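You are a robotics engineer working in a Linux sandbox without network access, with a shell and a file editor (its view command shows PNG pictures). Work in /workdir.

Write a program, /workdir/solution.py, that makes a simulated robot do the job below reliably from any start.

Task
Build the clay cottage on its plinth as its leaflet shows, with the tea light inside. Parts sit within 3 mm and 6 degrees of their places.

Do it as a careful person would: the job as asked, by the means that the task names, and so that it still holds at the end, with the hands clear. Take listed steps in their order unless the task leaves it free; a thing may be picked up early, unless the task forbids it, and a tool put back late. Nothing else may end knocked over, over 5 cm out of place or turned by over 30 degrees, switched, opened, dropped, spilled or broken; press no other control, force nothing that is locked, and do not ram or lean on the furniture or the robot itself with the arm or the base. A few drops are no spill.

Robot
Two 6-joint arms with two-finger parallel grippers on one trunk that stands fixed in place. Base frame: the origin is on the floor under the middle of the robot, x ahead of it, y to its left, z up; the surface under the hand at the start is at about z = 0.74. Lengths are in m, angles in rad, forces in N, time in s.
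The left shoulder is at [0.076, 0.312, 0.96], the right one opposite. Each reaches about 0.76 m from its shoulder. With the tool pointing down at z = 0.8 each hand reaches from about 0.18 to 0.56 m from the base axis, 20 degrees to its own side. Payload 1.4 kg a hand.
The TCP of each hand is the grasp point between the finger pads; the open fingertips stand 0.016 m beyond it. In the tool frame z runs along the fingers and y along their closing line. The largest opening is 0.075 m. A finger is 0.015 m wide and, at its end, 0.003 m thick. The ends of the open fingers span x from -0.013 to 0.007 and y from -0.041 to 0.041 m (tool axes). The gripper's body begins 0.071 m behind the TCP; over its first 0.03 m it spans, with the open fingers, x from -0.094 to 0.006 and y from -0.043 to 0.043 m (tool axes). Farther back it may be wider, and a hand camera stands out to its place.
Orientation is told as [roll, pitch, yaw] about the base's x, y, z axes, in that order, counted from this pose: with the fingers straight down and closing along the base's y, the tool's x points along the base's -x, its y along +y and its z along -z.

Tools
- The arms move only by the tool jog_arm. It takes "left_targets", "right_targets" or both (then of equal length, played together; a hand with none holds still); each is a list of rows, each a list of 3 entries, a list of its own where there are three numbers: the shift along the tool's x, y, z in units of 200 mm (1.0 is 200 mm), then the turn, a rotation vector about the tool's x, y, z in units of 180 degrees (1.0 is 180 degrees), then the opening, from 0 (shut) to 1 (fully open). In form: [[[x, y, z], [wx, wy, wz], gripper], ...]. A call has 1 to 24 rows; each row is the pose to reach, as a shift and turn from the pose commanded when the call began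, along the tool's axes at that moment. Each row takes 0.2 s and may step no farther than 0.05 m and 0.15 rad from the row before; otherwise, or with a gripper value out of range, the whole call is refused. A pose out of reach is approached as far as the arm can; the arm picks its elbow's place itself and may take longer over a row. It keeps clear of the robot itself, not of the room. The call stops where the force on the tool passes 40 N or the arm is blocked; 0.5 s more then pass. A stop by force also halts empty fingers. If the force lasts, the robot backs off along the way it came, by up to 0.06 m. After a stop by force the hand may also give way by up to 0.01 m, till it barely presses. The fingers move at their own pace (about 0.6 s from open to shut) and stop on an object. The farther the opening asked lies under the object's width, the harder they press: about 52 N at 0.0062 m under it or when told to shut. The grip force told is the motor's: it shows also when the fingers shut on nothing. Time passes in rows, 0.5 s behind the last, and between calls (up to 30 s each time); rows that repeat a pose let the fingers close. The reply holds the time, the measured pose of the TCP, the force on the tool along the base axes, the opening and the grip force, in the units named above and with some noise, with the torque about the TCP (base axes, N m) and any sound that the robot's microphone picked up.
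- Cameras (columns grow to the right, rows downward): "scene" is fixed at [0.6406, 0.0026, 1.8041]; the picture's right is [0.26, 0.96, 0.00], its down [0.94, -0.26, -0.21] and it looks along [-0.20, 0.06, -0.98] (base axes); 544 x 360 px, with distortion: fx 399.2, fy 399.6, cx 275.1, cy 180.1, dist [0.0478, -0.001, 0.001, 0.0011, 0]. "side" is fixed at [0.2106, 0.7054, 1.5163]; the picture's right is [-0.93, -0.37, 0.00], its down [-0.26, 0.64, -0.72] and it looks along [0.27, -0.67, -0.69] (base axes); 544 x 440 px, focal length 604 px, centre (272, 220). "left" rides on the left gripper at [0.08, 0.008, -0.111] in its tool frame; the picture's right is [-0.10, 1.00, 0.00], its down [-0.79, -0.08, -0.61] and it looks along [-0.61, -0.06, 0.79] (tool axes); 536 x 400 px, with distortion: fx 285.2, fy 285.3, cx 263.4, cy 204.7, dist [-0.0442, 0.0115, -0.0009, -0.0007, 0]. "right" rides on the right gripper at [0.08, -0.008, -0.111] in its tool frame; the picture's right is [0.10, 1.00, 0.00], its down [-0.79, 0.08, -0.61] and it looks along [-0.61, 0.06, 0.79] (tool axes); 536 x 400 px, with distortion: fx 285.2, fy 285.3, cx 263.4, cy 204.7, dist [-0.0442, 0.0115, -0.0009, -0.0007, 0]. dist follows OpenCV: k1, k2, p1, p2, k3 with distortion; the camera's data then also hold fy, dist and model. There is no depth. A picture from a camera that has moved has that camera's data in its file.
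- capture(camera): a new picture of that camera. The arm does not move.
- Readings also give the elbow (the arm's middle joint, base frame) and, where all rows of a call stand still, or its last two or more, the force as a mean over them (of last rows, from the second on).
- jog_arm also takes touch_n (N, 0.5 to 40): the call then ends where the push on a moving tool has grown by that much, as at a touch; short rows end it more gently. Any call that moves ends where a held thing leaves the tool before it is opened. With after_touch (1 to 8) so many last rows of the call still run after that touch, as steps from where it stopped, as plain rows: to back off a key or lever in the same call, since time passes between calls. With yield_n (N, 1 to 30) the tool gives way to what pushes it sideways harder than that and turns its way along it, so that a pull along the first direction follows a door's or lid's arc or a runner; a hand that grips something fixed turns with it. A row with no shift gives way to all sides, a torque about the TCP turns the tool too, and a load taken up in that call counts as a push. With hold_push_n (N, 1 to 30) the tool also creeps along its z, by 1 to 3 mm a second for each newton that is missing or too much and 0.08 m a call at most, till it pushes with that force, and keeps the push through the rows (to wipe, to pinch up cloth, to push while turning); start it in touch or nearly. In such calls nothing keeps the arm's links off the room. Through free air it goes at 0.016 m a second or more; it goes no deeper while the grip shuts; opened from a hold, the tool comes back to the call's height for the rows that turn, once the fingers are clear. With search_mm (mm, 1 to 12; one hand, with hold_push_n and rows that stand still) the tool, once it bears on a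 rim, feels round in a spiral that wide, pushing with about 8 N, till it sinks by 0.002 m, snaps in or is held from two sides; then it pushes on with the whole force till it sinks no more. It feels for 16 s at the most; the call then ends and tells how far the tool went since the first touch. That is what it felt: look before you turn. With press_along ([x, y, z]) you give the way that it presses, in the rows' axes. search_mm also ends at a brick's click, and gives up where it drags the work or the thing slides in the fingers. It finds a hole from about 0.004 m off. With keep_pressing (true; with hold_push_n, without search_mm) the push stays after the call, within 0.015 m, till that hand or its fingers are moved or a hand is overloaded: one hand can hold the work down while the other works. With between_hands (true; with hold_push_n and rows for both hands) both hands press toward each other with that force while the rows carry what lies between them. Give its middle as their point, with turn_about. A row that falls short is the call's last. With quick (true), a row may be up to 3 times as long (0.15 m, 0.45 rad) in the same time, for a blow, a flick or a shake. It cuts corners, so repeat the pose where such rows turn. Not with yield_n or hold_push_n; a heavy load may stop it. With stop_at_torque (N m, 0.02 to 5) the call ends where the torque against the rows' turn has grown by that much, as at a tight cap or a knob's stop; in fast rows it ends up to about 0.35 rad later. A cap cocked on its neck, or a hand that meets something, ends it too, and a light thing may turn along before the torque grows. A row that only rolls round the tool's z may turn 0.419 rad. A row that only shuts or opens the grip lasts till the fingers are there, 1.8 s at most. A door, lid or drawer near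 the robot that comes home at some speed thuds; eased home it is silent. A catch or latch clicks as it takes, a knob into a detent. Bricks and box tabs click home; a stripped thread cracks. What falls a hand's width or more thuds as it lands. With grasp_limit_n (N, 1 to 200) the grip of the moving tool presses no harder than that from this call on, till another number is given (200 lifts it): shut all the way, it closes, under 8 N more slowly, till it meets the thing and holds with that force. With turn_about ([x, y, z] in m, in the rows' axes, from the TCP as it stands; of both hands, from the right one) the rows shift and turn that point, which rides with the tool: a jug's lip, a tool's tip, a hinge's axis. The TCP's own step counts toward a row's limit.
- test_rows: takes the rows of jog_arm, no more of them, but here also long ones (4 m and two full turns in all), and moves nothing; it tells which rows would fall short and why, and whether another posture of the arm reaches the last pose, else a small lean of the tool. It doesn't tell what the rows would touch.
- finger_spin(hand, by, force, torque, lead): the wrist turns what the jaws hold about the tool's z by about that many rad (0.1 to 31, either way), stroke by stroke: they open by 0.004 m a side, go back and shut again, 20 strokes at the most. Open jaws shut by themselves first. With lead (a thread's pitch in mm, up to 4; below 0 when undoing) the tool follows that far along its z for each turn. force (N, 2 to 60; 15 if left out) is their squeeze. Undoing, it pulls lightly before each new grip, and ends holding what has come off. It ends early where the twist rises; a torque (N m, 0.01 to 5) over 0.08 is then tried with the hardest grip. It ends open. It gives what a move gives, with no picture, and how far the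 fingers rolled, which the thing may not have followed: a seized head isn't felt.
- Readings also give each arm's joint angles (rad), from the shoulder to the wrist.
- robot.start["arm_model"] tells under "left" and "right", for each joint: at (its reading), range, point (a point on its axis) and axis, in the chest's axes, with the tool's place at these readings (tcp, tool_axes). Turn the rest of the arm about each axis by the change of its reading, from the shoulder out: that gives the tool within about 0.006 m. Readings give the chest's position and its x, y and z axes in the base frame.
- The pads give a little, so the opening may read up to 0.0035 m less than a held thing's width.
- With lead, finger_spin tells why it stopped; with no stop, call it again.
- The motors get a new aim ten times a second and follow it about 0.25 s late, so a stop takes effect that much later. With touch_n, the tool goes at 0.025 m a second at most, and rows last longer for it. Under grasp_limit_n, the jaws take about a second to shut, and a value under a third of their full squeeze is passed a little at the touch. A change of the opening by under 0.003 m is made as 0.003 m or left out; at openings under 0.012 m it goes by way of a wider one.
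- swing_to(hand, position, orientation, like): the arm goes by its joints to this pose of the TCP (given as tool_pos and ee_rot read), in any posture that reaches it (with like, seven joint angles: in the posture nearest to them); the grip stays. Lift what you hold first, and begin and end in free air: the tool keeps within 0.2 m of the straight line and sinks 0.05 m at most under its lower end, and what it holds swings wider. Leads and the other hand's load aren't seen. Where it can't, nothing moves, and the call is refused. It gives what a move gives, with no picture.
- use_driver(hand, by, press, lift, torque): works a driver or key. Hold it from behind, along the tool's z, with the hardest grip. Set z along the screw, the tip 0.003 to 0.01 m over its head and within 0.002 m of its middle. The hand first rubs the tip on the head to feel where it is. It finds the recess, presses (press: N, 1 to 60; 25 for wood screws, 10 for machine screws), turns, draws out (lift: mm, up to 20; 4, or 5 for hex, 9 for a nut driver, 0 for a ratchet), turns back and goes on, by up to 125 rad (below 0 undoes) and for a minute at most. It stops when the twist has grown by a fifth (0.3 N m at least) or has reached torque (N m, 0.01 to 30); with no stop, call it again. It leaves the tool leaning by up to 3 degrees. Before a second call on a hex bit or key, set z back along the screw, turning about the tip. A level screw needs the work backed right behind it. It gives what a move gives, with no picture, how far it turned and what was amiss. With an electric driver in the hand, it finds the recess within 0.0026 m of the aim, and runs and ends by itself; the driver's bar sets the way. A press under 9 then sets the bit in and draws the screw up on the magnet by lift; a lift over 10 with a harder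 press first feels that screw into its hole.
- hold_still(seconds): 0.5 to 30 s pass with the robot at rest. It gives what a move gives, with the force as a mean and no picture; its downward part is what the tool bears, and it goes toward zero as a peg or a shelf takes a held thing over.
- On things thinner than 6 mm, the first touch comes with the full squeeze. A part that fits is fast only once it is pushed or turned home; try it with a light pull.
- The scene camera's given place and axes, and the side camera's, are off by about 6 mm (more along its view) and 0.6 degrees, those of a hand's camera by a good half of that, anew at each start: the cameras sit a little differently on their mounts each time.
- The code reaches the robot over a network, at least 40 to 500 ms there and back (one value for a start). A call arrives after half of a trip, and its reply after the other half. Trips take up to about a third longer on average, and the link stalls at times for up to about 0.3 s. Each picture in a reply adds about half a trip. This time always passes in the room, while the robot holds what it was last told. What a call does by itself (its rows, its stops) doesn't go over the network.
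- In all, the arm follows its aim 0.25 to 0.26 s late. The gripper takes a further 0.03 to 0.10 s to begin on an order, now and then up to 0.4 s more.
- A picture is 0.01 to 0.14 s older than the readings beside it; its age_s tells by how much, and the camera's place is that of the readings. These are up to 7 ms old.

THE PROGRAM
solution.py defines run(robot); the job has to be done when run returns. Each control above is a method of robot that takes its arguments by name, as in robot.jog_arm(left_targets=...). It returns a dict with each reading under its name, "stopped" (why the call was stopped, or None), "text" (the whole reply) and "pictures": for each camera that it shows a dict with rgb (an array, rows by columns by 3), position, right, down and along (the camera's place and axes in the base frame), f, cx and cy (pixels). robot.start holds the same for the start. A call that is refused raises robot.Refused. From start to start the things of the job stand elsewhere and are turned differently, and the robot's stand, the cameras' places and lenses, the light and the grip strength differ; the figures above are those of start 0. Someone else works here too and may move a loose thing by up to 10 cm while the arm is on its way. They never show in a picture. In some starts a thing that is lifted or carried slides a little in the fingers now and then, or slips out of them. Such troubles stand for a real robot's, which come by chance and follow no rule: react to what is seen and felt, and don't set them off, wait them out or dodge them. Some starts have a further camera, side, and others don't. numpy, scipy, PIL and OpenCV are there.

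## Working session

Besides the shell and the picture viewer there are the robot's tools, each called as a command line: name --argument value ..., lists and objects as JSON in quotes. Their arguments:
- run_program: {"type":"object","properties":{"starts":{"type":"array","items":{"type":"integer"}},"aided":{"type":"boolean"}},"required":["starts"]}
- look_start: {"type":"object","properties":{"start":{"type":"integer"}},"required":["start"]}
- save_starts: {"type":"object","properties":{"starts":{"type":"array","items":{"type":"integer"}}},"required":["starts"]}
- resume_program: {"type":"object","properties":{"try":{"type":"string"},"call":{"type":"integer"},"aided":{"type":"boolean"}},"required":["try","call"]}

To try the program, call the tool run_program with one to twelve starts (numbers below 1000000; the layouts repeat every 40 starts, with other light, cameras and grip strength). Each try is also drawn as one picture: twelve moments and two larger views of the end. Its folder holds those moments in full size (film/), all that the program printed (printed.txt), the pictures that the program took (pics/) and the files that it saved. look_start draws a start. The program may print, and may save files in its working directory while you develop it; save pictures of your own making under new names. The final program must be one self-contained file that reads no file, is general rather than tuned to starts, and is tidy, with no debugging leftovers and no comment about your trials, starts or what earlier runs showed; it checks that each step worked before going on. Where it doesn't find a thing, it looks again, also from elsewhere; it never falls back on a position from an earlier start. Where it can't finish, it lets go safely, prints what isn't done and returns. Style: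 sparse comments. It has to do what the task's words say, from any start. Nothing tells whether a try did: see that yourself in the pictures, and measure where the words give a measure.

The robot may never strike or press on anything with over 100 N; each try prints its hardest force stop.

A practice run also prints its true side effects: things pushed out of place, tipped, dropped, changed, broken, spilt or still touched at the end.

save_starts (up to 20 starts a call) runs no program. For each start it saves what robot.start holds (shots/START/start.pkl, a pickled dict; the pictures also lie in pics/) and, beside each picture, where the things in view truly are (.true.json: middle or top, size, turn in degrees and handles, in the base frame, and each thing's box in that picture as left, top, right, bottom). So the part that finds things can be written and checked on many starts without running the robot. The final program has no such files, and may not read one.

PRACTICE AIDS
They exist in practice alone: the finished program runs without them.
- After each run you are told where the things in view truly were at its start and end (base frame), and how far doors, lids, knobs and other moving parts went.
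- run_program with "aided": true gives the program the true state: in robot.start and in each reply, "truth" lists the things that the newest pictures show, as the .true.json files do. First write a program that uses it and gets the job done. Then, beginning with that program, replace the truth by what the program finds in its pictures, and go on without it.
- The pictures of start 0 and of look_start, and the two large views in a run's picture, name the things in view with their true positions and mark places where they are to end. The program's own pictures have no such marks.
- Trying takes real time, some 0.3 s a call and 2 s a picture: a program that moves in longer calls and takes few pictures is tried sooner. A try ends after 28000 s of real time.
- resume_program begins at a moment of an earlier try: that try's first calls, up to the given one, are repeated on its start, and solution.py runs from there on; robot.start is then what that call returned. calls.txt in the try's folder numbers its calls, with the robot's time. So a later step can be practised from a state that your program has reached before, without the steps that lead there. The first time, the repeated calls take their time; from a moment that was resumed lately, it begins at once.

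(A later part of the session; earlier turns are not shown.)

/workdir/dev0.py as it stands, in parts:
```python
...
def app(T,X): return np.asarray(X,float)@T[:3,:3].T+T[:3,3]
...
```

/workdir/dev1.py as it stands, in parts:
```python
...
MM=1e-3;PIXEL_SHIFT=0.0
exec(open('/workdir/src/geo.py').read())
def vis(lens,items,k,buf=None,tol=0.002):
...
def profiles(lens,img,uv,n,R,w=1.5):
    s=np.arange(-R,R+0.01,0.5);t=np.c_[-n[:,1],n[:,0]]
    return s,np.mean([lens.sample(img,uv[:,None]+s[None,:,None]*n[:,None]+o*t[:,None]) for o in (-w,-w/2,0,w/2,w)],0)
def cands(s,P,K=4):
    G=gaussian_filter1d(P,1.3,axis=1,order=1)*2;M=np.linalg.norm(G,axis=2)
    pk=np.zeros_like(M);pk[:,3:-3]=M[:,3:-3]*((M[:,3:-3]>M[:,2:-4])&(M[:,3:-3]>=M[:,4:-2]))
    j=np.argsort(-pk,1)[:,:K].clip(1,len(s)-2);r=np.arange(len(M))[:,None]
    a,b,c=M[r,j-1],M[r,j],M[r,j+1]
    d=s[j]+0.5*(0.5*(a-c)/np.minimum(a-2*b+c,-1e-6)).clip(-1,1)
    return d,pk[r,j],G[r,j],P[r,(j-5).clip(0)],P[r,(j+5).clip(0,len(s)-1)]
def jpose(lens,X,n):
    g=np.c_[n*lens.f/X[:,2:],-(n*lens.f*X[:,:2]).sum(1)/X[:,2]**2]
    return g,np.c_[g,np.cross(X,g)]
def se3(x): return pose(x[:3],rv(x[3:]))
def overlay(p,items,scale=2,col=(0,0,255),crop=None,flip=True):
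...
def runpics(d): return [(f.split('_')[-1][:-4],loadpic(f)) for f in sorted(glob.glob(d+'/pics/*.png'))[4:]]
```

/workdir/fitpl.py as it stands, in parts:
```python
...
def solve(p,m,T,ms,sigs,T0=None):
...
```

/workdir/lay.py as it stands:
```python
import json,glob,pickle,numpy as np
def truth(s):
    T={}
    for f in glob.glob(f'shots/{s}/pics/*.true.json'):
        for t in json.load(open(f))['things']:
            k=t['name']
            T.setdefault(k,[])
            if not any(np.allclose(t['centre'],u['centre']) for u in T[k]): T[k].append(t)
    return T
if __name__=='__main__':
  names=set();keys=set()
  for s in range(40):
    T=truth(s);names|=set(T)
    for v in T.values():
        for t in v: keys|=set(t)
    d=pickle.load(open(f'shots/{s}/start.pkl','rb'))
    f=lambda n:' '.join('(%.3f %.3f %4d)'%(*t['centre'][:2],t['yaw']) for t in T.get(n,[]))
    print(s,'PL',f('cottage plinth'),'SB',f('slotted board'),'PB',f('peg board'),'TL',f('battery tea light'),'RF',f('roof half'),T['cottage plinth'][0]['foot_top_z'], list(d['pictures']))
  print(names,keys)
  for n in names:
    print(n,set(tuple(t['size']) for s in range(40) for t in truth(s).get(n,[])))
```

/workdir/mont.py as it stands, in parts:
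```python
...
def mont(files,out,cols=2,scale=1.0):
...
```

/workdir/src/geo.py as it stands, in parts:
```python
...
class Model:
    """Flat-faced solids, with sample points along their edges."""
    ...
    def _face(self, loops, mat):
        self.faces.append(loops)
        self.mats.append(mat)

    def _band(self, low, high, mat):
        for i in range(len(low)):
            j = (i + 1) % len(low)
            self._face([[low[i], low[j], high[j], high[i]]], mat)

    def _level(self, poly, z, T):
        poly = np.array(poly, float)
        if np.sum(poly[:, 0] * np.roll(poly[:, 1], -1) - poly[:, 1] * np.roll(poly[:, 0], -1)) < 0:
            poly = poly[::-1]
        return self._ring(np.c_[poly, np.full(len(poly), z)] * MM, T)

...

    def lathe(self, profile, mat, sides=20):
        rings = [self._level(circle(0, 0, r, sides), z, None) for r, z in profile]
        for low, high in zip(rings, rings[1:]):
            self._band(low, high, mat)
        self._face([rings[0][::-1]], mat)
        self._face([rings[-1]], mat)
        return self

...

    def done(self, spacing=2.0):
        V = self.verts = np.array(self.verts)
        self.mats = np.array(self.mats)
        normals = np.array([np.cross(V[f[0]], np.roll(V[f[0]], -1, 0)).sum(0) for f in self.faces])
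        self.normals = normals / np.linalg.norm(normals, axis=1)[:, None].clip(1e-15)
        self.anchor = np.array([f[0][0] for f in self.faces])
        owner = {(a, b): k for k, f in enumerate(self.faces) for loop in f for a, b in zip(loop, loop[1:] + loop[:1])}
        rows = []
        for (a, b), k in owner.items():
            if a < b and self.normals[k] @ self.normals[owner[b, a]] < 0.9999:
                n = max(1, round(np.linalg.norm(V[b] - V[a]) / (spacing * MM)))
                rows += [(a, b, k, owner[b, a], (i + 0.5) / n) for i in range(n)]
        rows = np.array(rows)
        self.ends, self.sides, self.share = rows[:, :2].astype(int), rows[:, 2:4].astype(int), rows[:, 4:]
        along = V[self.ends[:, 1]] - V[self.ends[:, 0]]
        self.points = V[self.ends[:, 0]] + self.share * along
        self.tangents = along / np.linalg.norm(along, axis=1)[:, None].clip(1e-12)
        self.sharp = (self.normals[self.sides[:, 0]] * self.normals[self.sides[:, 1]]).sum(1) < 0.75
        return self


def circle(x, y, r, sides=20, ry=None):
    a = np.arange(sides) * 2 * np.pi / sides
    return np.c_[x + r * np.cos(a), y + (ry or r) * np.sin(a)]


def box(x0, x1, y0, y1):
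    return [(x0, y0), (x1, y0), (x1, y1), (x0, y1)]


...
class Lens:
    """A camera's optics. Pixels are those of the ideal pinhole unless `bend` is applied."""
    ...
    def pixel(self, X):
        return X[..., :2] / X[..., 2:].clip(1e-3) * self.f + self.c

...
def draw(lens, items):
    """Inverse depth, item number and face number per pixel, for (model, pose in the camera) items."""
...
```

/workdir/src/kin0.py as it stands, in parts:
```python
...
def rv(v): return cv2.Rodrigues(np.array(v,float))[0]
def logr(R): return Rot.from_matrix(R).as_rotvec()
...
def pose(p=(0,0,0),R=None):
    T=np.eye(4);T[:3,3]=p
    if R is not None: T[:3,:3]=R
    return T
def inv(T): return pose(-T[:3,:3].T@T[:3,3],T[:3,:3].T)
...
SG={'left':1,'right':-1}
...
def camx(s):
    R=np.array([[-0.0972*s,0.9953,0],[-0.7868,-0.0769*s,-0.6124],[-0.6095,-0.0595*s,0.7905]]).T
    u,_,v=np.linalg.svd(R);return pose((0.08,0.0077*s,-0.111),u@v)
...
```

View /workdir/v/a.png

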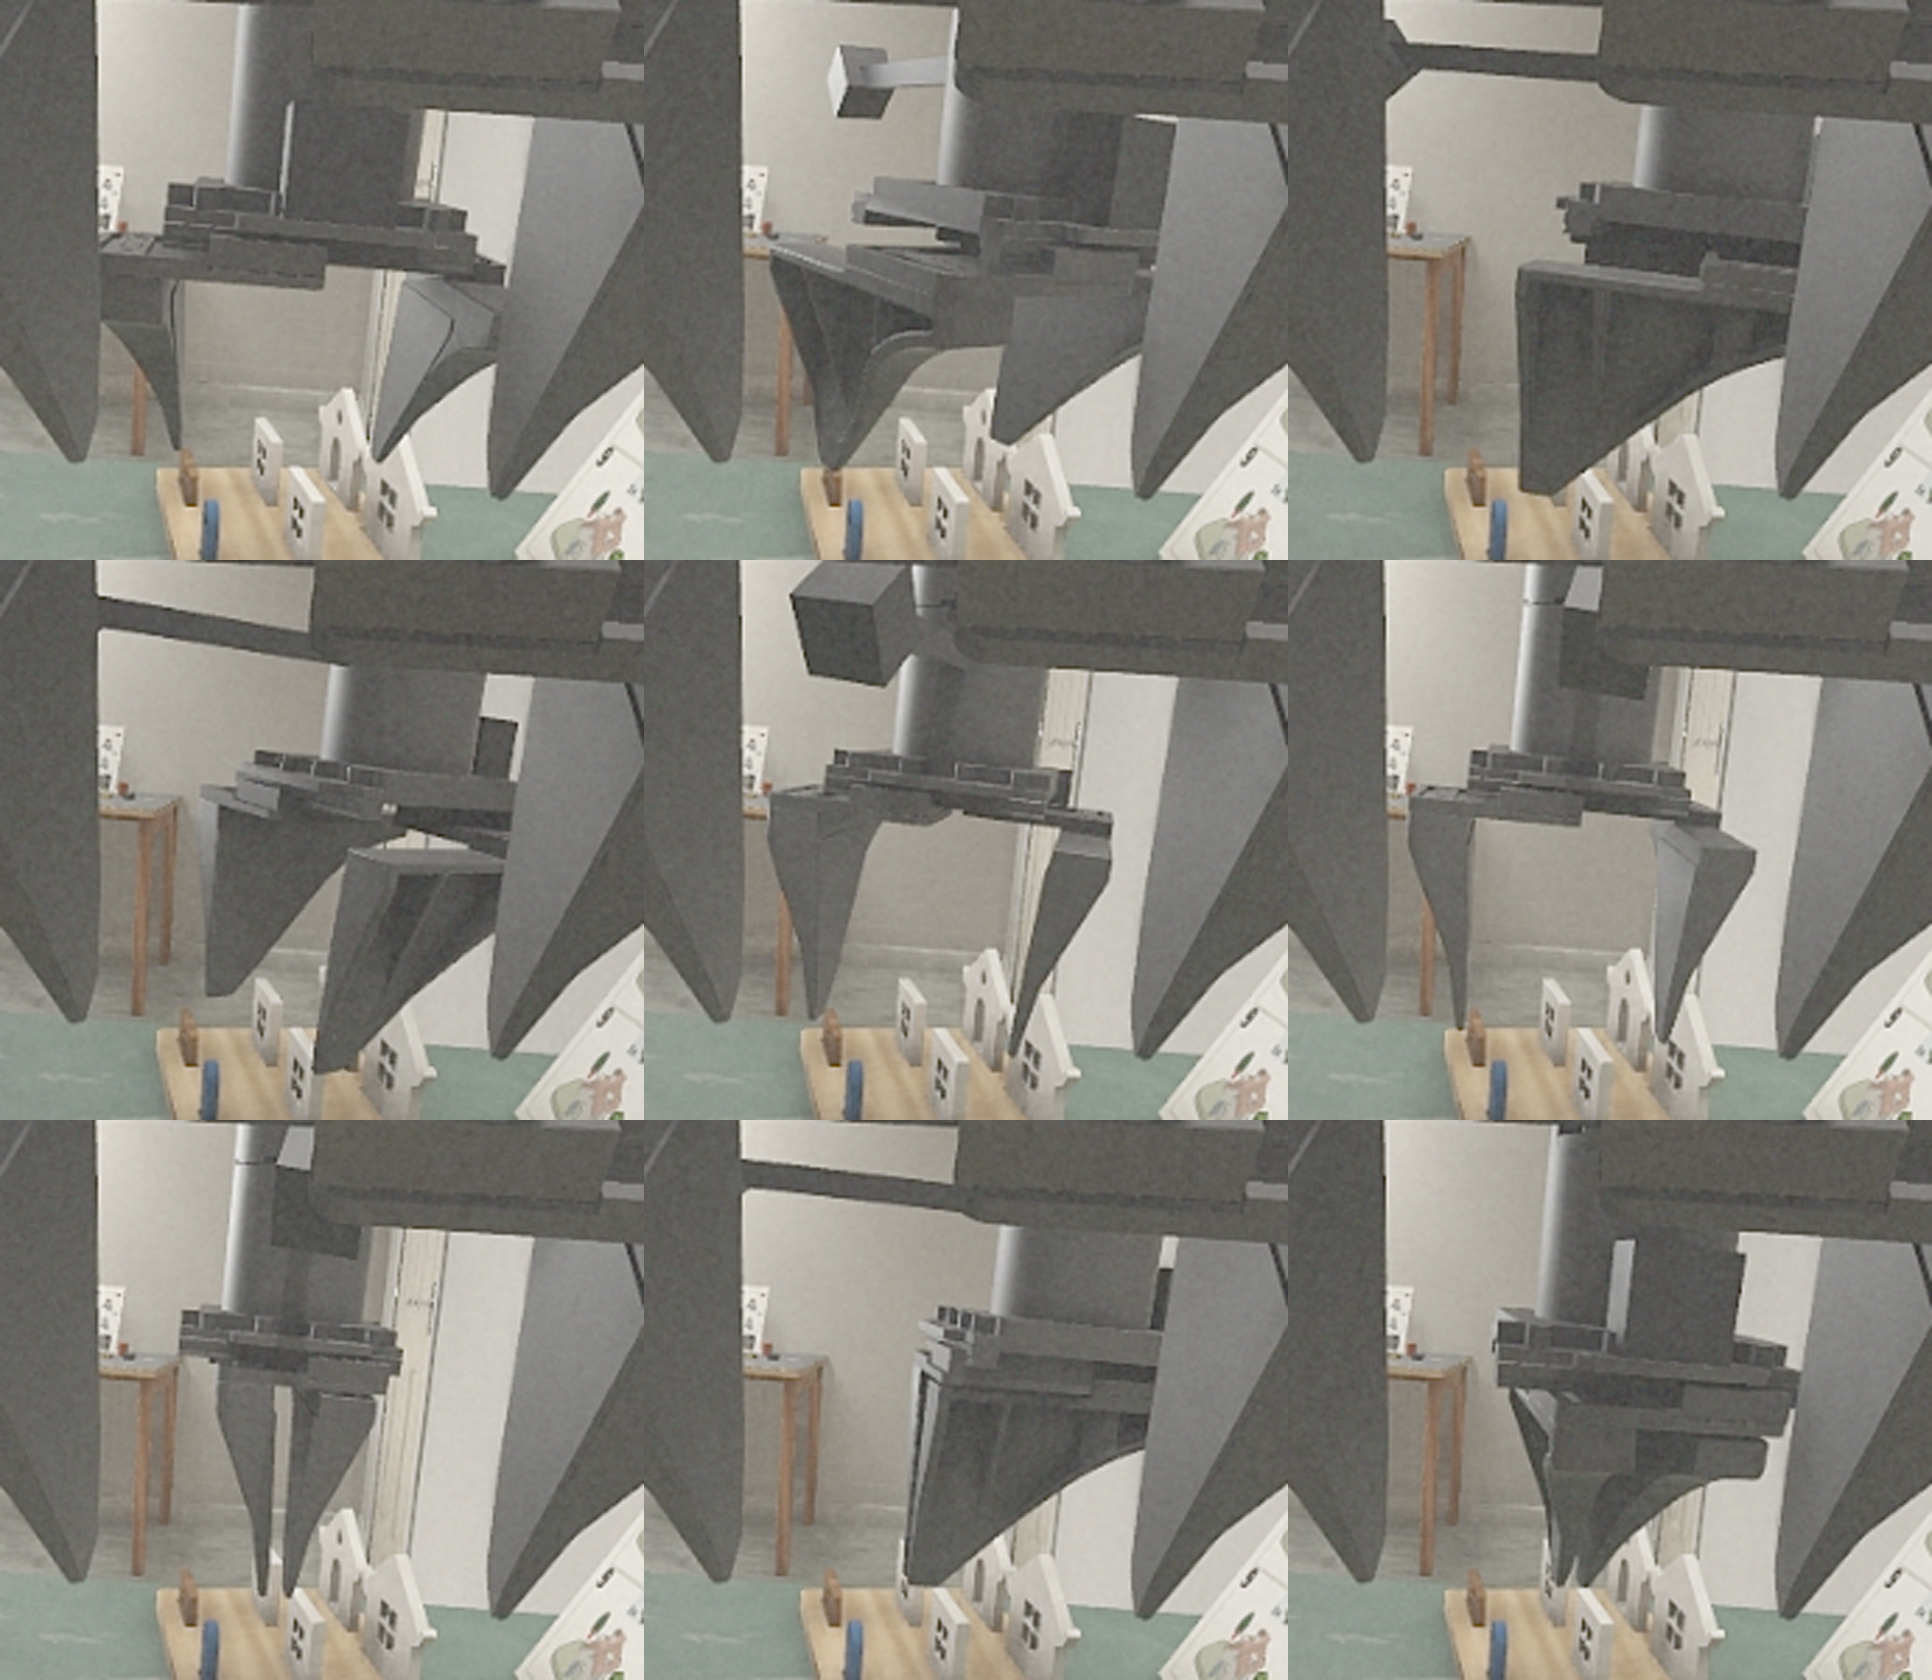

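```bash
cd /workdir && python3 - <<'E'
s=open('src/geo.py').read()
old=s[s.index("    def lathe("):s.index("    def done(")]
new='''    def loft(self, sections, mat, T=None):
        rings = [self._level(poly, z, T) for poly, z in sections]
        for low, high in zip(rings, rings[1:]):
            self._band(low, high, mat)
        self._face([rings[0][::-1]], mat)
        self._face([rings[-1]], mat)
        return self

    def lathe(self, profile, mat, sides=20):
        return self.loft([(circle(0, 0, r, sides), z) for r, z in profile], mat)

'''
open('src/geo.py','w').write(s.replace(old,new))
E
cat > bundle.py <<'E'
exec(open('/workdir/dev1.py').read())
def bmeas(v,models,R,gate,occl=()):
    p=v['pic'];lens=Lens(p);img=p['rgb'].astype(np.float32)
    items=[(models[k],v['T']@O) for k,O in v['items']]
    buf=draw(lens,items+list(v.get('occl',[])));out=[]
    for j,(k,O) in enumerate(v['items']):
        m=models[k];i,uv,n,fr=vis(lens,items,j,buf,v.get('tol',0.002))
        if len(i)==0: continue
        def at(o):
            px=np.round(uv+o*n).astype(int);px[:,0]=px[:,0].clip(0,lens.w-1);px[:,1]=px[:,1].clip(0,lens.h-1)
            return buf[1][px[:,1],px[:,0]],buf[2][px[:,1],px[:,0]]
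        s,P=profiles(lens,img,uv,n,R);d,w,G,A,B=cands(s,P,4)
        w=np.minimum(w/12,1)*(w>3)*gate(dict(v=v,j=j,m=m,i=i,fr=fr,G=G,A=A,B=B,lo=at(-2.5),hi=at(2.5),n=len(items),uv=uv))
        ok=w.max(1)>0
        out.append((k,O,i[ok],uv[ok],n[ok],d[ok],w[ok]))
    return out
def bsolve(v,models,ms,sigs):
    lens=Lens(v['pic'])
    uv,n,d,w=[np.concatenate([m[c] for m in ms]) for c in (3,4,5,6)]
    Xo=np.concatenate([app(O,models[k].points[i]) for k,O,i,*_ in ms])
    for sg in sigs:
        X=app(v['T'],Xo);e=d-((lens.pixel(X)-uv)*n).sum(1)[:,None]
        k=w*np.exp(-0.5*(e/sg)**2);k/=k.sum(1,keepdims=True)+0.1
        W=k.sum(1);r=(k*e).sum(1)/W.clip(1e-9);g,J=jpose(lens,X,n)
        H=J.T@(J*W[:,None])/sg**2/10;b=J.T@(W*r)/sg**2/10
        if 'T0' in v:
            D=v['T0']@inv(v['T']);L=np.diag(1/np.array(v['sd'])**2);H+=L;b+=L@np.r_[D[:3,3],logr(D[:3,:3])]
        else: H+=np.diag([1/.01**2]*3+[1/.05**2]*3)
        v['T']=se3(np.linalg.solve(H,b))@v['T']
    return W,r,g,J
def bcoarse(v,models,gate,R=30):
    ms=bmeas(v,models,R+5,gate);n,d,w=[np.concatenate([m[c] for m in ms]) for c in (4,5,6)];best=[]
    for dx in range(-R,R+1,2):
        for dy in range(-R,R+1,2):
            e=d-(n@[dx,dy])[:,None];best.append(((w*np.exp(-0.5*(e/2.5)**2)).max(1).sum(),dx,dy))
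    _,dx,dy=max(best);v['T']=pose(R=rv([-dy/290,dx/290,0]))@v['T']
def bundle(build,par,free,views,gate,sched,damp=1.0):
    for R,sigs in sched:
        models=[m.done() for m in build(par)];dV=[[] for m in models]
        for k in free:
            for a,(m,m2) in enumerate(zip(models,build({**par,k:par[k]+0.01}))):
                D=(np.array(m2.verts)-m.verts)/0.01;dV[a].append(D[m.ends[:,0]]*(1-m.share)+D[m.ends[:,1]]*m.share)
        dV=[np.array(a) for a in dV];H=np.eye(len(free))*damp;b=np.zeros(len(free));st=[];sg=sigs[-1]
        for v in views:
            ms=bmeas(v,models,R,gate);W,r,g,J=bsolve(v,models,ms,sigs);o=0;A=[]
            for k,O,i,*_ in ms:
                A.append(np.einsum('knc,nc->nk',dV[k][:,i],g[o:o+len(i)]@(v['T']@O)[:3,:3]));o+=len(i)
            sw=np.sqrt(W/10)[:,None]/sg;A=np.concatenate(A)*sw;Jw=J*sw;rw=r*sw[:,0]
            if 'T0' in v:
                D=v['T0']@inv(v['T']);L=np.diag(1/np.array(v['sd']))
                A=np.r_[A,np.zeros((6,len(free)))];Jw=np.r_[Jw,L];rw=np.r_[rw,L@np.r_[D[:3,3],logr(D[:3,:3])]]
            A-=Jw@np.linalg.lstsq(Jw,A,rcond=None)[0]
            H+=A.T@A;b+=A.T@rw;st.append((W.mean(),np.sqrt((W*r*r).sum()/W.sum())))
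        x=np.linalg.solve(H,b)
        for k,val in zip(free,x): par[k]+=val
        print(np.mean(st,0))
    sd=np.sqrt(np.diag(np.linalg.inv(H)))
    print(', '.join('%s=%.2f(%.2f)'%(k,par[k],s) for k,s in zip(free,sd)))
    return [m.done() for m in build(par)],np.array(st)
def bshow(v,models,scale=2,crop=None): return overlay(v['pic'],[(models[k],v['T']@O) for k,O in v['items']],scale,crop=crop)
E
cat > fitgrip.py <<'E'
exec(open('/workdir/bundle.py').read())
par=dict(xn=5.5,xb=5.0,zt=16,f0=-5,o0=2.2,i0=0,z1=-10,f1=-36,o1=7.4,i1=1,z2=-38,f2=-70,o2=20,i2=2.5,z3=-51,f3=-92,o3=25,i3=3.5,zr=-62,rx=3)
def build(P):
    g=type('P',(),P);out=[]
    for s in (1,-1):
        sec=[(box(g.f3,g.xb,s*g.i3,s*g.o3),g.zr),(box(g.f3,g.xb,s*g.i3,s*g.o3),g.z3),(box(g.f2,g.xn,s*g.i2,s*g.o2),g.z2),(box(g.f1,g.xn,s*g.i1,s*g.o1),g.z1),(box(g.f0,g.xn,s*g.i0,s*g.o0),g.zt)]
        out.append(Model().loft(sec,0))
    return out
def gate(c):
    a,b=c['lo'][0]>=0,c['hi'][0]>=0
    sg=np.where(a,1,-1)[:,None];ins=np.where(a[:,None,None],c['A'],c['B']);out=np.where(a[:,None,None],c['B'],c['A'])
    z=c['m'].points[c['i'],2]
    return ((a!=b)&(z>-0.05)&(c['uv'][:,1]<285))[:,None]*(c['G'].sum(2)*sg>10)*(ins.max(2)<140)
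def view(p,s,g): return dict(pic=p,T=inv(camx(s)),T0=inv(camx(s)),sd=[0.003]*3+[0.005]*3,items=[(0,pose((0,g/2,0))),(1,pose((0,-g/2,0)))],s=s)
P=runpics('runs/008_start38');V=[]
for k in range(14): V.append(view(P[k][1],1 if k<7 else -1,[74.9,60,45,30,19,9.9,0][k%7]*1e-3))
V=[v for k,v in enumerate(V) if k%7<5]
for s in range(40):
    d=pickle.load(open(f'shots/{s}/start.pkl','rb'))
    for side in SG: V.append(view(d['pictures'][side],SG[side],0.0749))
M=[m.done() for m in build(par)]
for v in V:
    for R,sg in [(25,[10,8,6,5]),(12,[4,3,2,2])]: bsolve(v,M,bmeas(v,M,R,gate),sg)
M,st=bundle(build,par,[k for k in par if k not in('zr','rx','f3','f2','f1','z2')],V,gate,[(8,[2,2,1.5])]*3+[(4,[1,1,0.8])]*4)
for s in (1,-1):
    D=np.array([np.r_[(inv(camx(s))@inv(v['T']))[:3,3],logr((inv(camx(s))@inv(v['T']))[:3,:3])] for v in V if v['s']==s])*1e3
    print(s,D[:5].round(1),D[5:].mean(0),D[5:].std(0))
print(st.T.round(2))
mont([bshow(V[k],M,1.7) for k in (0,4,5,9,20,31)],'v/a.png',2)
E
python3 fitgrip.py
```

```text
[0.8683 1.0498]
[0.8983 0.562 ]
[0.9003 0.522 ]
[0.8948 0.342 ]
[0.8945 0.3327]
[0.8944 0.3335]
[0.8947 0.3327]
xn=4.18(0.34), xb=4.49(0.54), zt=16.08(0.48), f0=-7.76(0.44), o0=3.37(0.16), i0=0.39(0.13), z1=-11.88(0.50), o1=8.59(0.19), i1=2.04(0.10), o2=19.72(0.31), i2=6.27(0.31), z3=-51.19(0.95), o3=24.70(0.61), i3=3.50(1.00)
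1 [[-0.7 -2.5  6.3  1.8 -0.3 -1.2]
 [-0.7 -2.4  5.2  1.4 -0.3 -1.2]
 [-0.7 -2.2  3.7  1.  -0.3 -1.4]
 [-0.7 -2.1  1.6  0.6  0.  -1.7]
 [-0.7 -2.  -0.9  0.3 -0.4 -1.5]] [ 0.4287  0.6288  0.4879 -0.1508  0.4213 -0.3126] [1.8804 1.9266 3.7307 1.1518 1.1683 2.3108]
-1 [[ 0.1  1.2 -0.7 -0.6 -1.1 -1.4]
 [ 0.2  1.4 -1.7 -0.8 -1.5 -1. ]
 [ 0.2  1.5 -2.8 -1.1 -1.4 -0.9]
 [ 0.3  1.5 -4.  -1.  -1.8 -0.8]
 [ 0.3  1.4 -4.6 -0.7 -1.3 -1.4]] [-0.1006  0.5355  0.2685 -0.01    0.0724  1.0167] [2.0568 1.7065 3.6446 0.8851 1.2632 1.8265]
[[0.9  0.89 0.9  0.9  0.88 0.9  0.9  0.9  0.88 0.84 0.9  0.89 0.9  0.9  0.9  0.9  0.89 0.9  0.9  0.89 0.89 0.9  0.9  0.9  0.9  0.89 0.89 0.9  0.9  0.89 0.9  0.9  0.88
  0.9  0.9  0.9  0.89 0.9  0.9  0.9  0.9  0.89 0.9  0.9  0.89 0.9  0.89 0.9  0.9  0.9  0.9  0.88 0.9  0.9  0.89 0.9  0.89 0.89 0.9  0.89 0.9  0.9  0.9  0.9  0.89 0.9
  0.89 0.89 0.89 0.9  0.89 0.89 0.9  0.9  0.89 0.89 0.9  0.9  0.89 0.9  0.9  0.87 0.9  0.9  0.9  0.89 0.9  0.89 0.9  0.9 ]
 [0.33 0.31 0.35 0.39 0.51 0.28 0.32 0.41 0.51 0.69 0.32 0.32 0.35 0.32 0.29 0.32 0.36 0.24 0.32 0.32 0.34 0.32 0.32 0.3  0.27 0.34 0.36 0.34 0.24 0.35 0.31 0.36 0.43
  0.29 0.33 0.33 0.32 0.31 0.25 0.31 0.3  0.3  0.38 0.31 0.3  0.32 0.39 0.33 0.39 0.37 0.25 0.35 0.24 0.32 0.38 0.35 0.32 0.35 0.29 0.31 0.31 0.29 0.3  0.31 0.32 0.25
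  0.34 0.38 0.34 0.28 0.43 0.32 0.31 0.31 0.31 0.36 0.28 0.34 0.33 0.35 0.33 0.45 0.34 0.29 0.28 0.35 0.33 0.33 0.26 0.3 ]]
```

```bash
cd /workdir && python3 - <<'E'
s=open('bundle.py').read()
s=s.replace("def bmeas(v,models,R,gate,occl=()):\n","def bmeas(v,models,R,gate):\n    if 'subs' in v: return [m for u in v['subs'] for m in bmeas({**u,'T':v['T']},models,R,gate)]\n")
open('bundle.py','w').write(s)
s=open('fitgrip.py').read()
s=s.replace("V=[v for k,v in enumerate(V) if k%7<5]","S=V;V=[{**S[a],'subs':S[a:a+6]} for a in (0,7)]*1")
s=s.replace("[(8,[2,2,1.5])]*3+[(4,[1,1,0.8])]*4)","[(8,[2,2,1.5])]*3+[(4,[1,1,0.8])]*3+[(3,[0.6,0.5])]*6,0.3)")
s=s.replace("D[:5].round(1),D[5:].mean(0),D[5:].std(0)","D[:1].round(1),D[1:].mean(0),D[1:].std(0)")
s=s.replace("mont([bshow(V[k],M,1.7) for k in (0,4,5,9,20,31)],'v/a.png',2)","mont([bshow({**S[k],'T':V[k//7]['T']},M,1.7) for k in (0,4,7,12)]+[bshow(V[k],M,1.7) for k in (20,31)],'v/a.png',2)")
s=s.replace("for s in range(40):","for s in range(0,40,2):")
open('fitgrip.py','w').write(s)
E
python3 fitgrip.py
```

```text
[0.8689 1.0386]
[0.8982 0.5701]
[0.9001 0.5291]
[0.8942 0.3666]
[0.8931 0.3539]
[0.894  0.3544]
[0.8825 0.2915]
[0.8763 0.2999]
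[0.8821 0.3088]
[0.885  0.2744]
[0.8847 0.2705]
[0.8852 0.2684]
xn=3.53(0.38), xb=3.58(0.55), zt=14.32(0.47), f0=-8.39(0.45), o0=2.60(0.09), i0=-0.19(0.06), z1=-13.57(0.52), o1=7.87(0.11), i1=1.30(0.07), o2=18.35(0.22), i2=5.93(0.28), z3=-51.75(1.70), o3=23.87(0.80), i3=3.50(1.83)
1 [[-0.8 -0.9  7.6  3.5  0.5 -2.9]] [ 0.0619  2.3804  1.8034 -0.5896  0.816  -0.1465] [1.9727 1.8974 3.7069 2.2045 1.5761 2.9937]
-1 [[ 0.8  2.4  0.3 -3.2 -5.9 -0.4]] [ 0.1467  1.7567  1.4349  0.0153 -0.0321  1.1975] [2.0773 1.5779 3.522  1.4125 1.5782 2.7729]
[[0.88 0.87 0.89 0.89 0.88 0.88 0.89 0.89 0.88 0.89 0.89 0.88 0.88 0.89 0.88 0.89 0.89 0.89 0.89 0.89 0.88 0.89 0.9  0.88 0.87 0.9  0.89 0.89 0.89 0.89 0.88 0.88 0.88
  0.88 0.88 0.86 0.89 0.88 0.89 0.89 0.9  0.88]
 [0.3  0.33 0.24 0.25 0.25 0.29 0.25 0.26 0.28 0.25 0.28 0.31 0.27 0.27 0.28 0.27 0.24 0.24 0.27 0.25 0.32 0.27 0.22 0.29 0.31 0.24 0.26 0.27 0.24 0.23 0.28 0.29 0.29
  0.25 0.26 0.31 0.27 0.28 0.3  0.23 0.24 0.26]]
```

```bash
cd /workdir && sed -i "s/not in('zr','rx','f3','f2','f1','z2')/not in('zr','rx','f3','z3','i3')/; s/range(0,40,2)/range(40)/" fitgrip.py && python3 fitgrip.py | head -16
```

```text
[0.8675 1.0492]
[0.899  0.5143]
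[0.9011 0.4783]
[0.8965 0.3022]
[0.8966 0.3038]
[0.8968 0.301 ]
[0.8879 0.2355]
[0.8893 0.225 ]
[0.8894 0.2226]
[0.8894 0.2223]
[0.8893 0.2224]
[0.8892 0.2225]
xn=6.05(0.33), xb=6.81(1.00), zt=14.32(0.37), f0=-5.75(0.38), o0=2.79(0.08), i0=-0.11(0.06), z1=-12.10(0.40), f1=-28.55(0.53), o1=7.50(0.09), i1=0.57(0.08), z2=-47.37(1.30), f2=-64.29(1.62), o2=22.25(0.55), i2=4.18(0.37), o3=22.62(1.16)
1 [[-0.8 -2.9  6.   4.1 -1.2 -2. ]] [ 0.2876  0.069   0.0496 -0.1455 -0.1098 -0.2696] [1.8728 1.9123 3.7756 1.8318 1.2536 3.0099]
-1 [[ 0.8  0.5 -1.3 -2.6 -4.1 -1.2]] [ 0.023  -0.0104 -0.175   0.0667  0.7403  1.1902] [2.0368 1.7138 3.7014 1.4185 1.3113 2.308 ]
[[0.89 0.89 0.88 0.9  0.9  0.9  0.89 0.89 0.88 0.89 0.9  0.89 0.87 0.89 0.89 0.9  0.89 0.89 0.89 0.87 0.89 0.89 0.89 0.89 0.89 0.89 0.89 0.89 0.89 0.89 0.9  0.89 0.89
```

View /workdir/v/a.png

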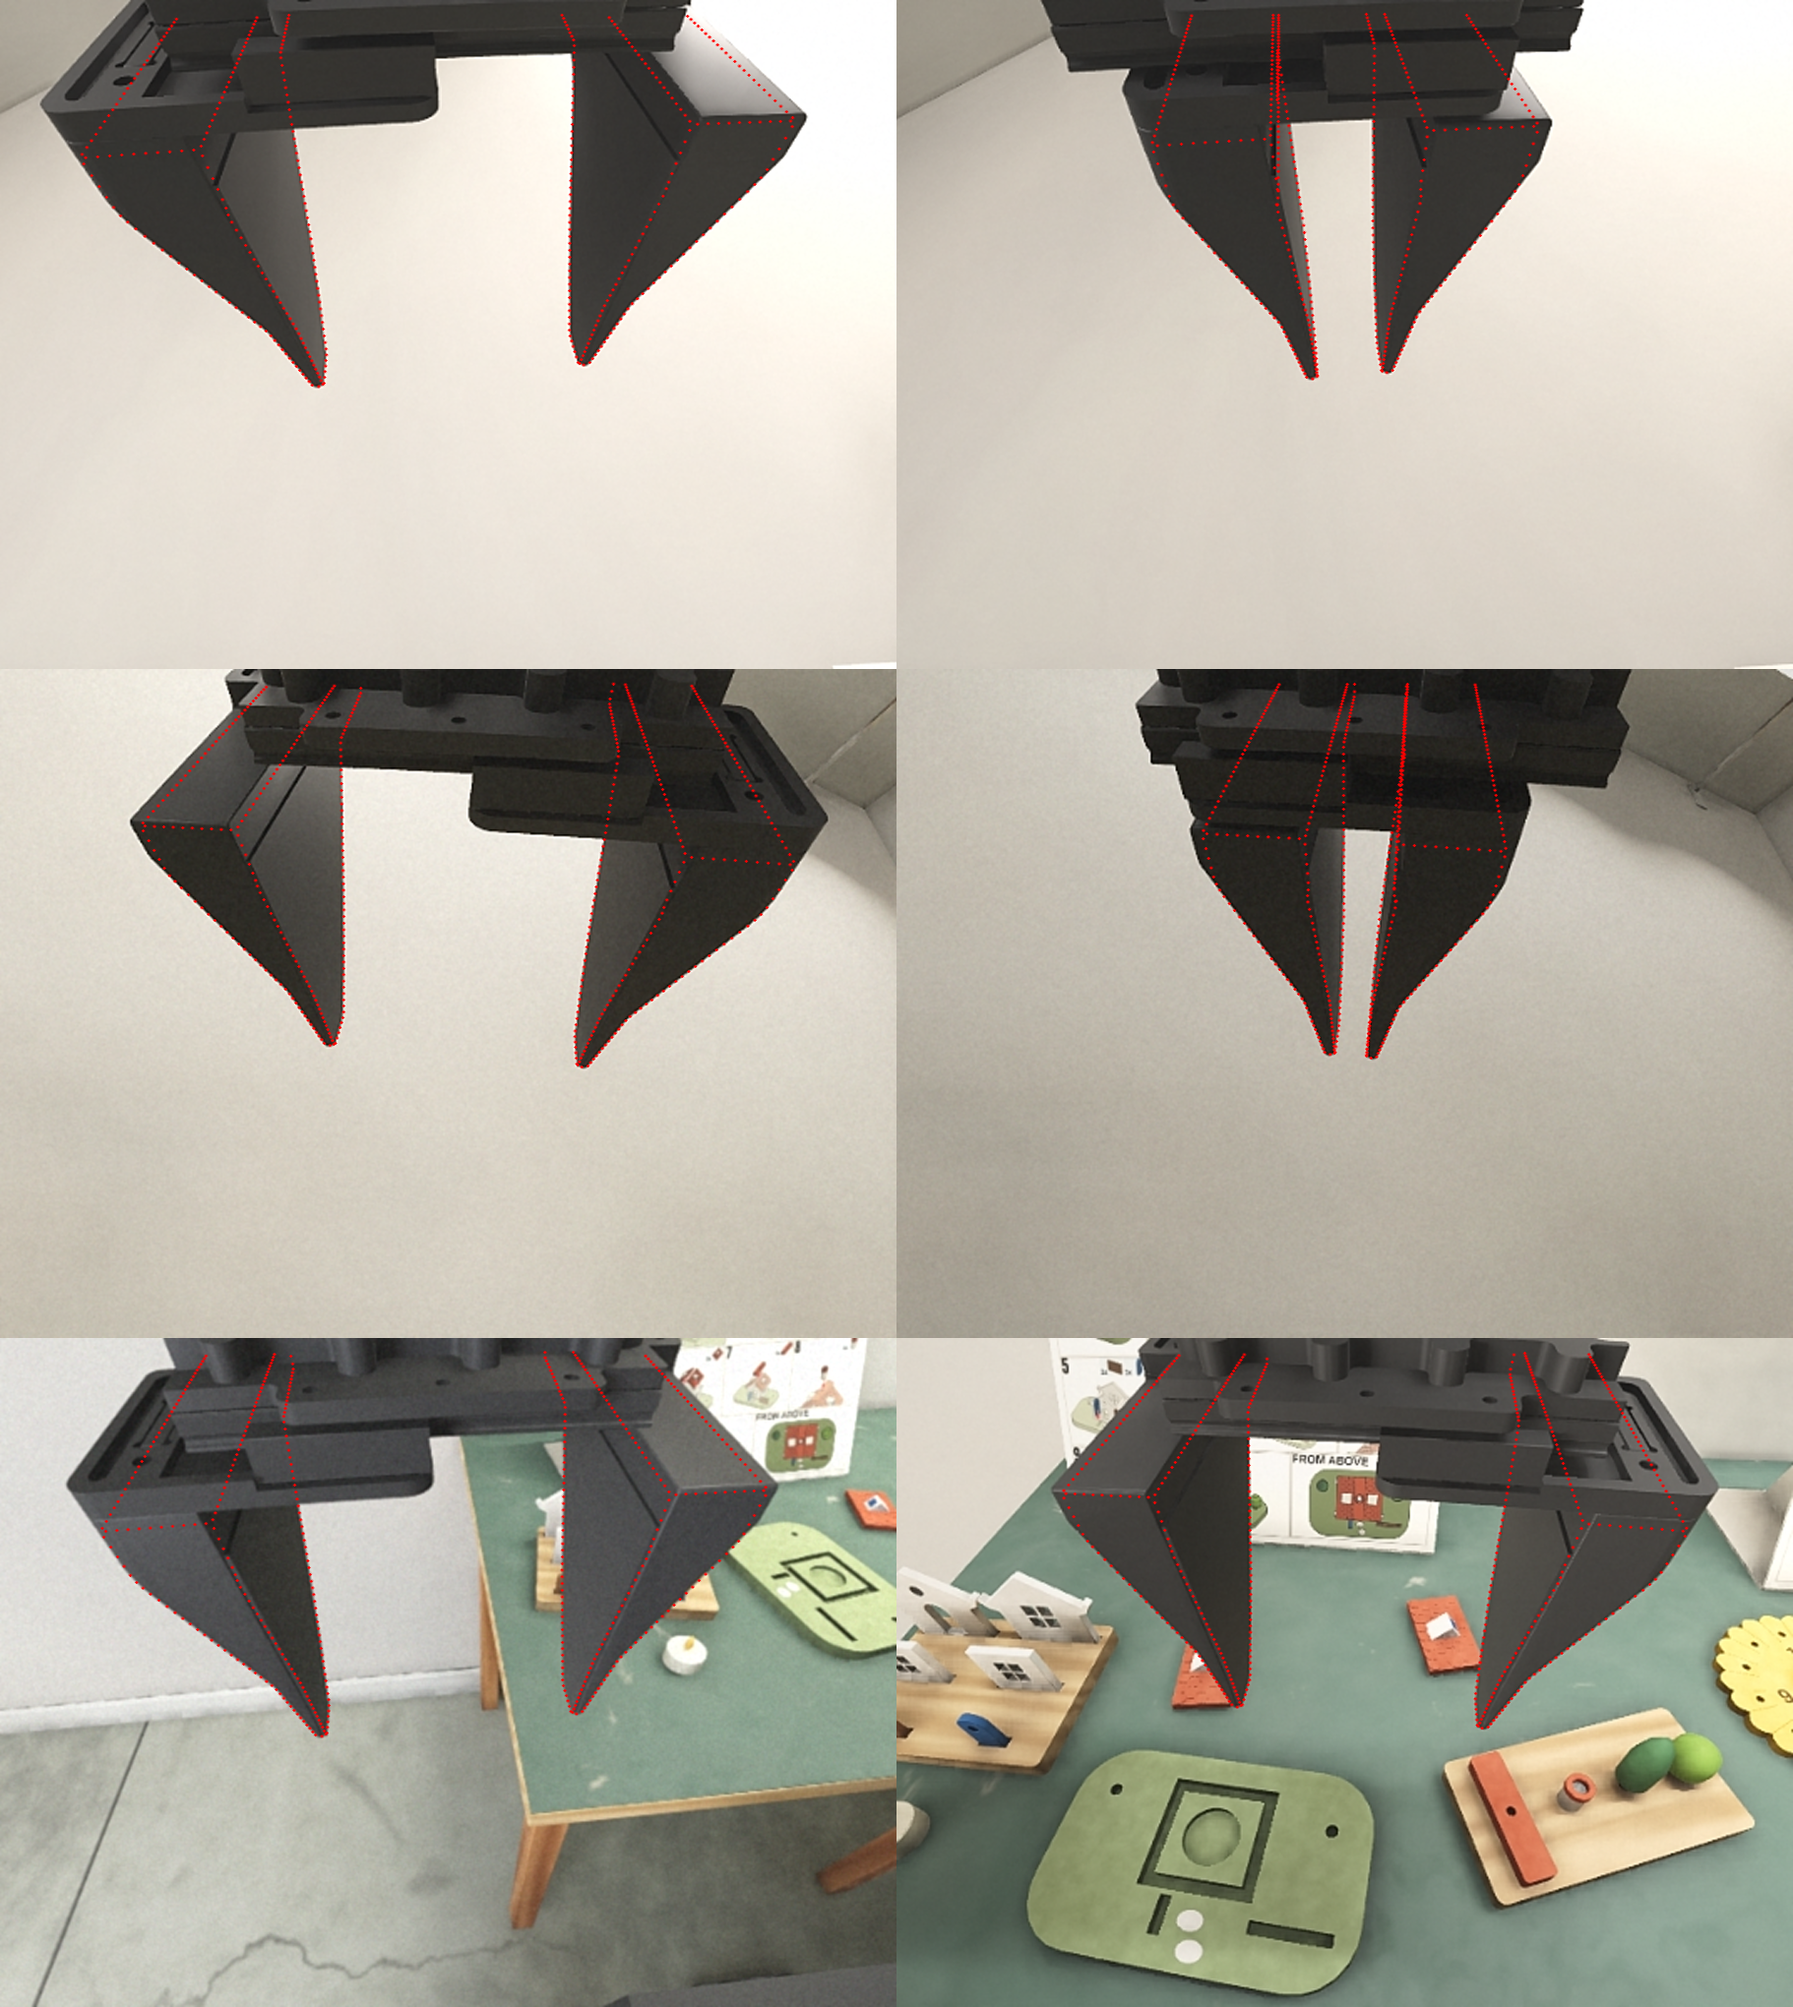

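```bash
cd /workdir
python3 -c "
exec(open('dev1.py').read())
log=pickle.load(open('runs/006_start38/log.pkl','rb'))
mont([l[4]['rgb'][::-1,::-1,::-1][130:].copy() for l in log[40:62]],'v/a.png',4,0.92)
from lay import truth
for k,v in truth(38).items(): print(k,[(t['centre'],t['yaw']) for t in v])
"
```

```text
cottage plinth [([0.367, 0.064, 0.747], 83.0)]
doorway gable [([0.474, 0.376, 0.789], -77.0)]
window gable [([0.498, 0.274, 0.789], -77.0)]
side wall [([0.421, 0.363, 0.773], -77.0), ([0.444, 0.262, 0.773], -77.0)]
clay door [([0.391, 0.249, 0.768], -77.0)]
clay fence [([0.367, 0.35, 0.763], -77.0)]
roof half [([0.559, -0.204, 0.752], 107.0), ([0.442, -0.173, 0.752], 177.0)]
roof ridge [([0.309, -0.119, 0.756], -89.0)]
chimney [([0.309, -0.166, 0.763], -89.0)]
poplar tree [([0.31, -0.211, 0.78], -89.0)]
round tree [([0.31, -0.256, 0.766], -89.0)]
battery tea light [([0.234, 0.114, 0.758], 120.0)]
peg board [([0.31, -0.186, 0.747], -89.0)]
slotted board [([0.433, 0.312, 0.747], -77.0)]
```

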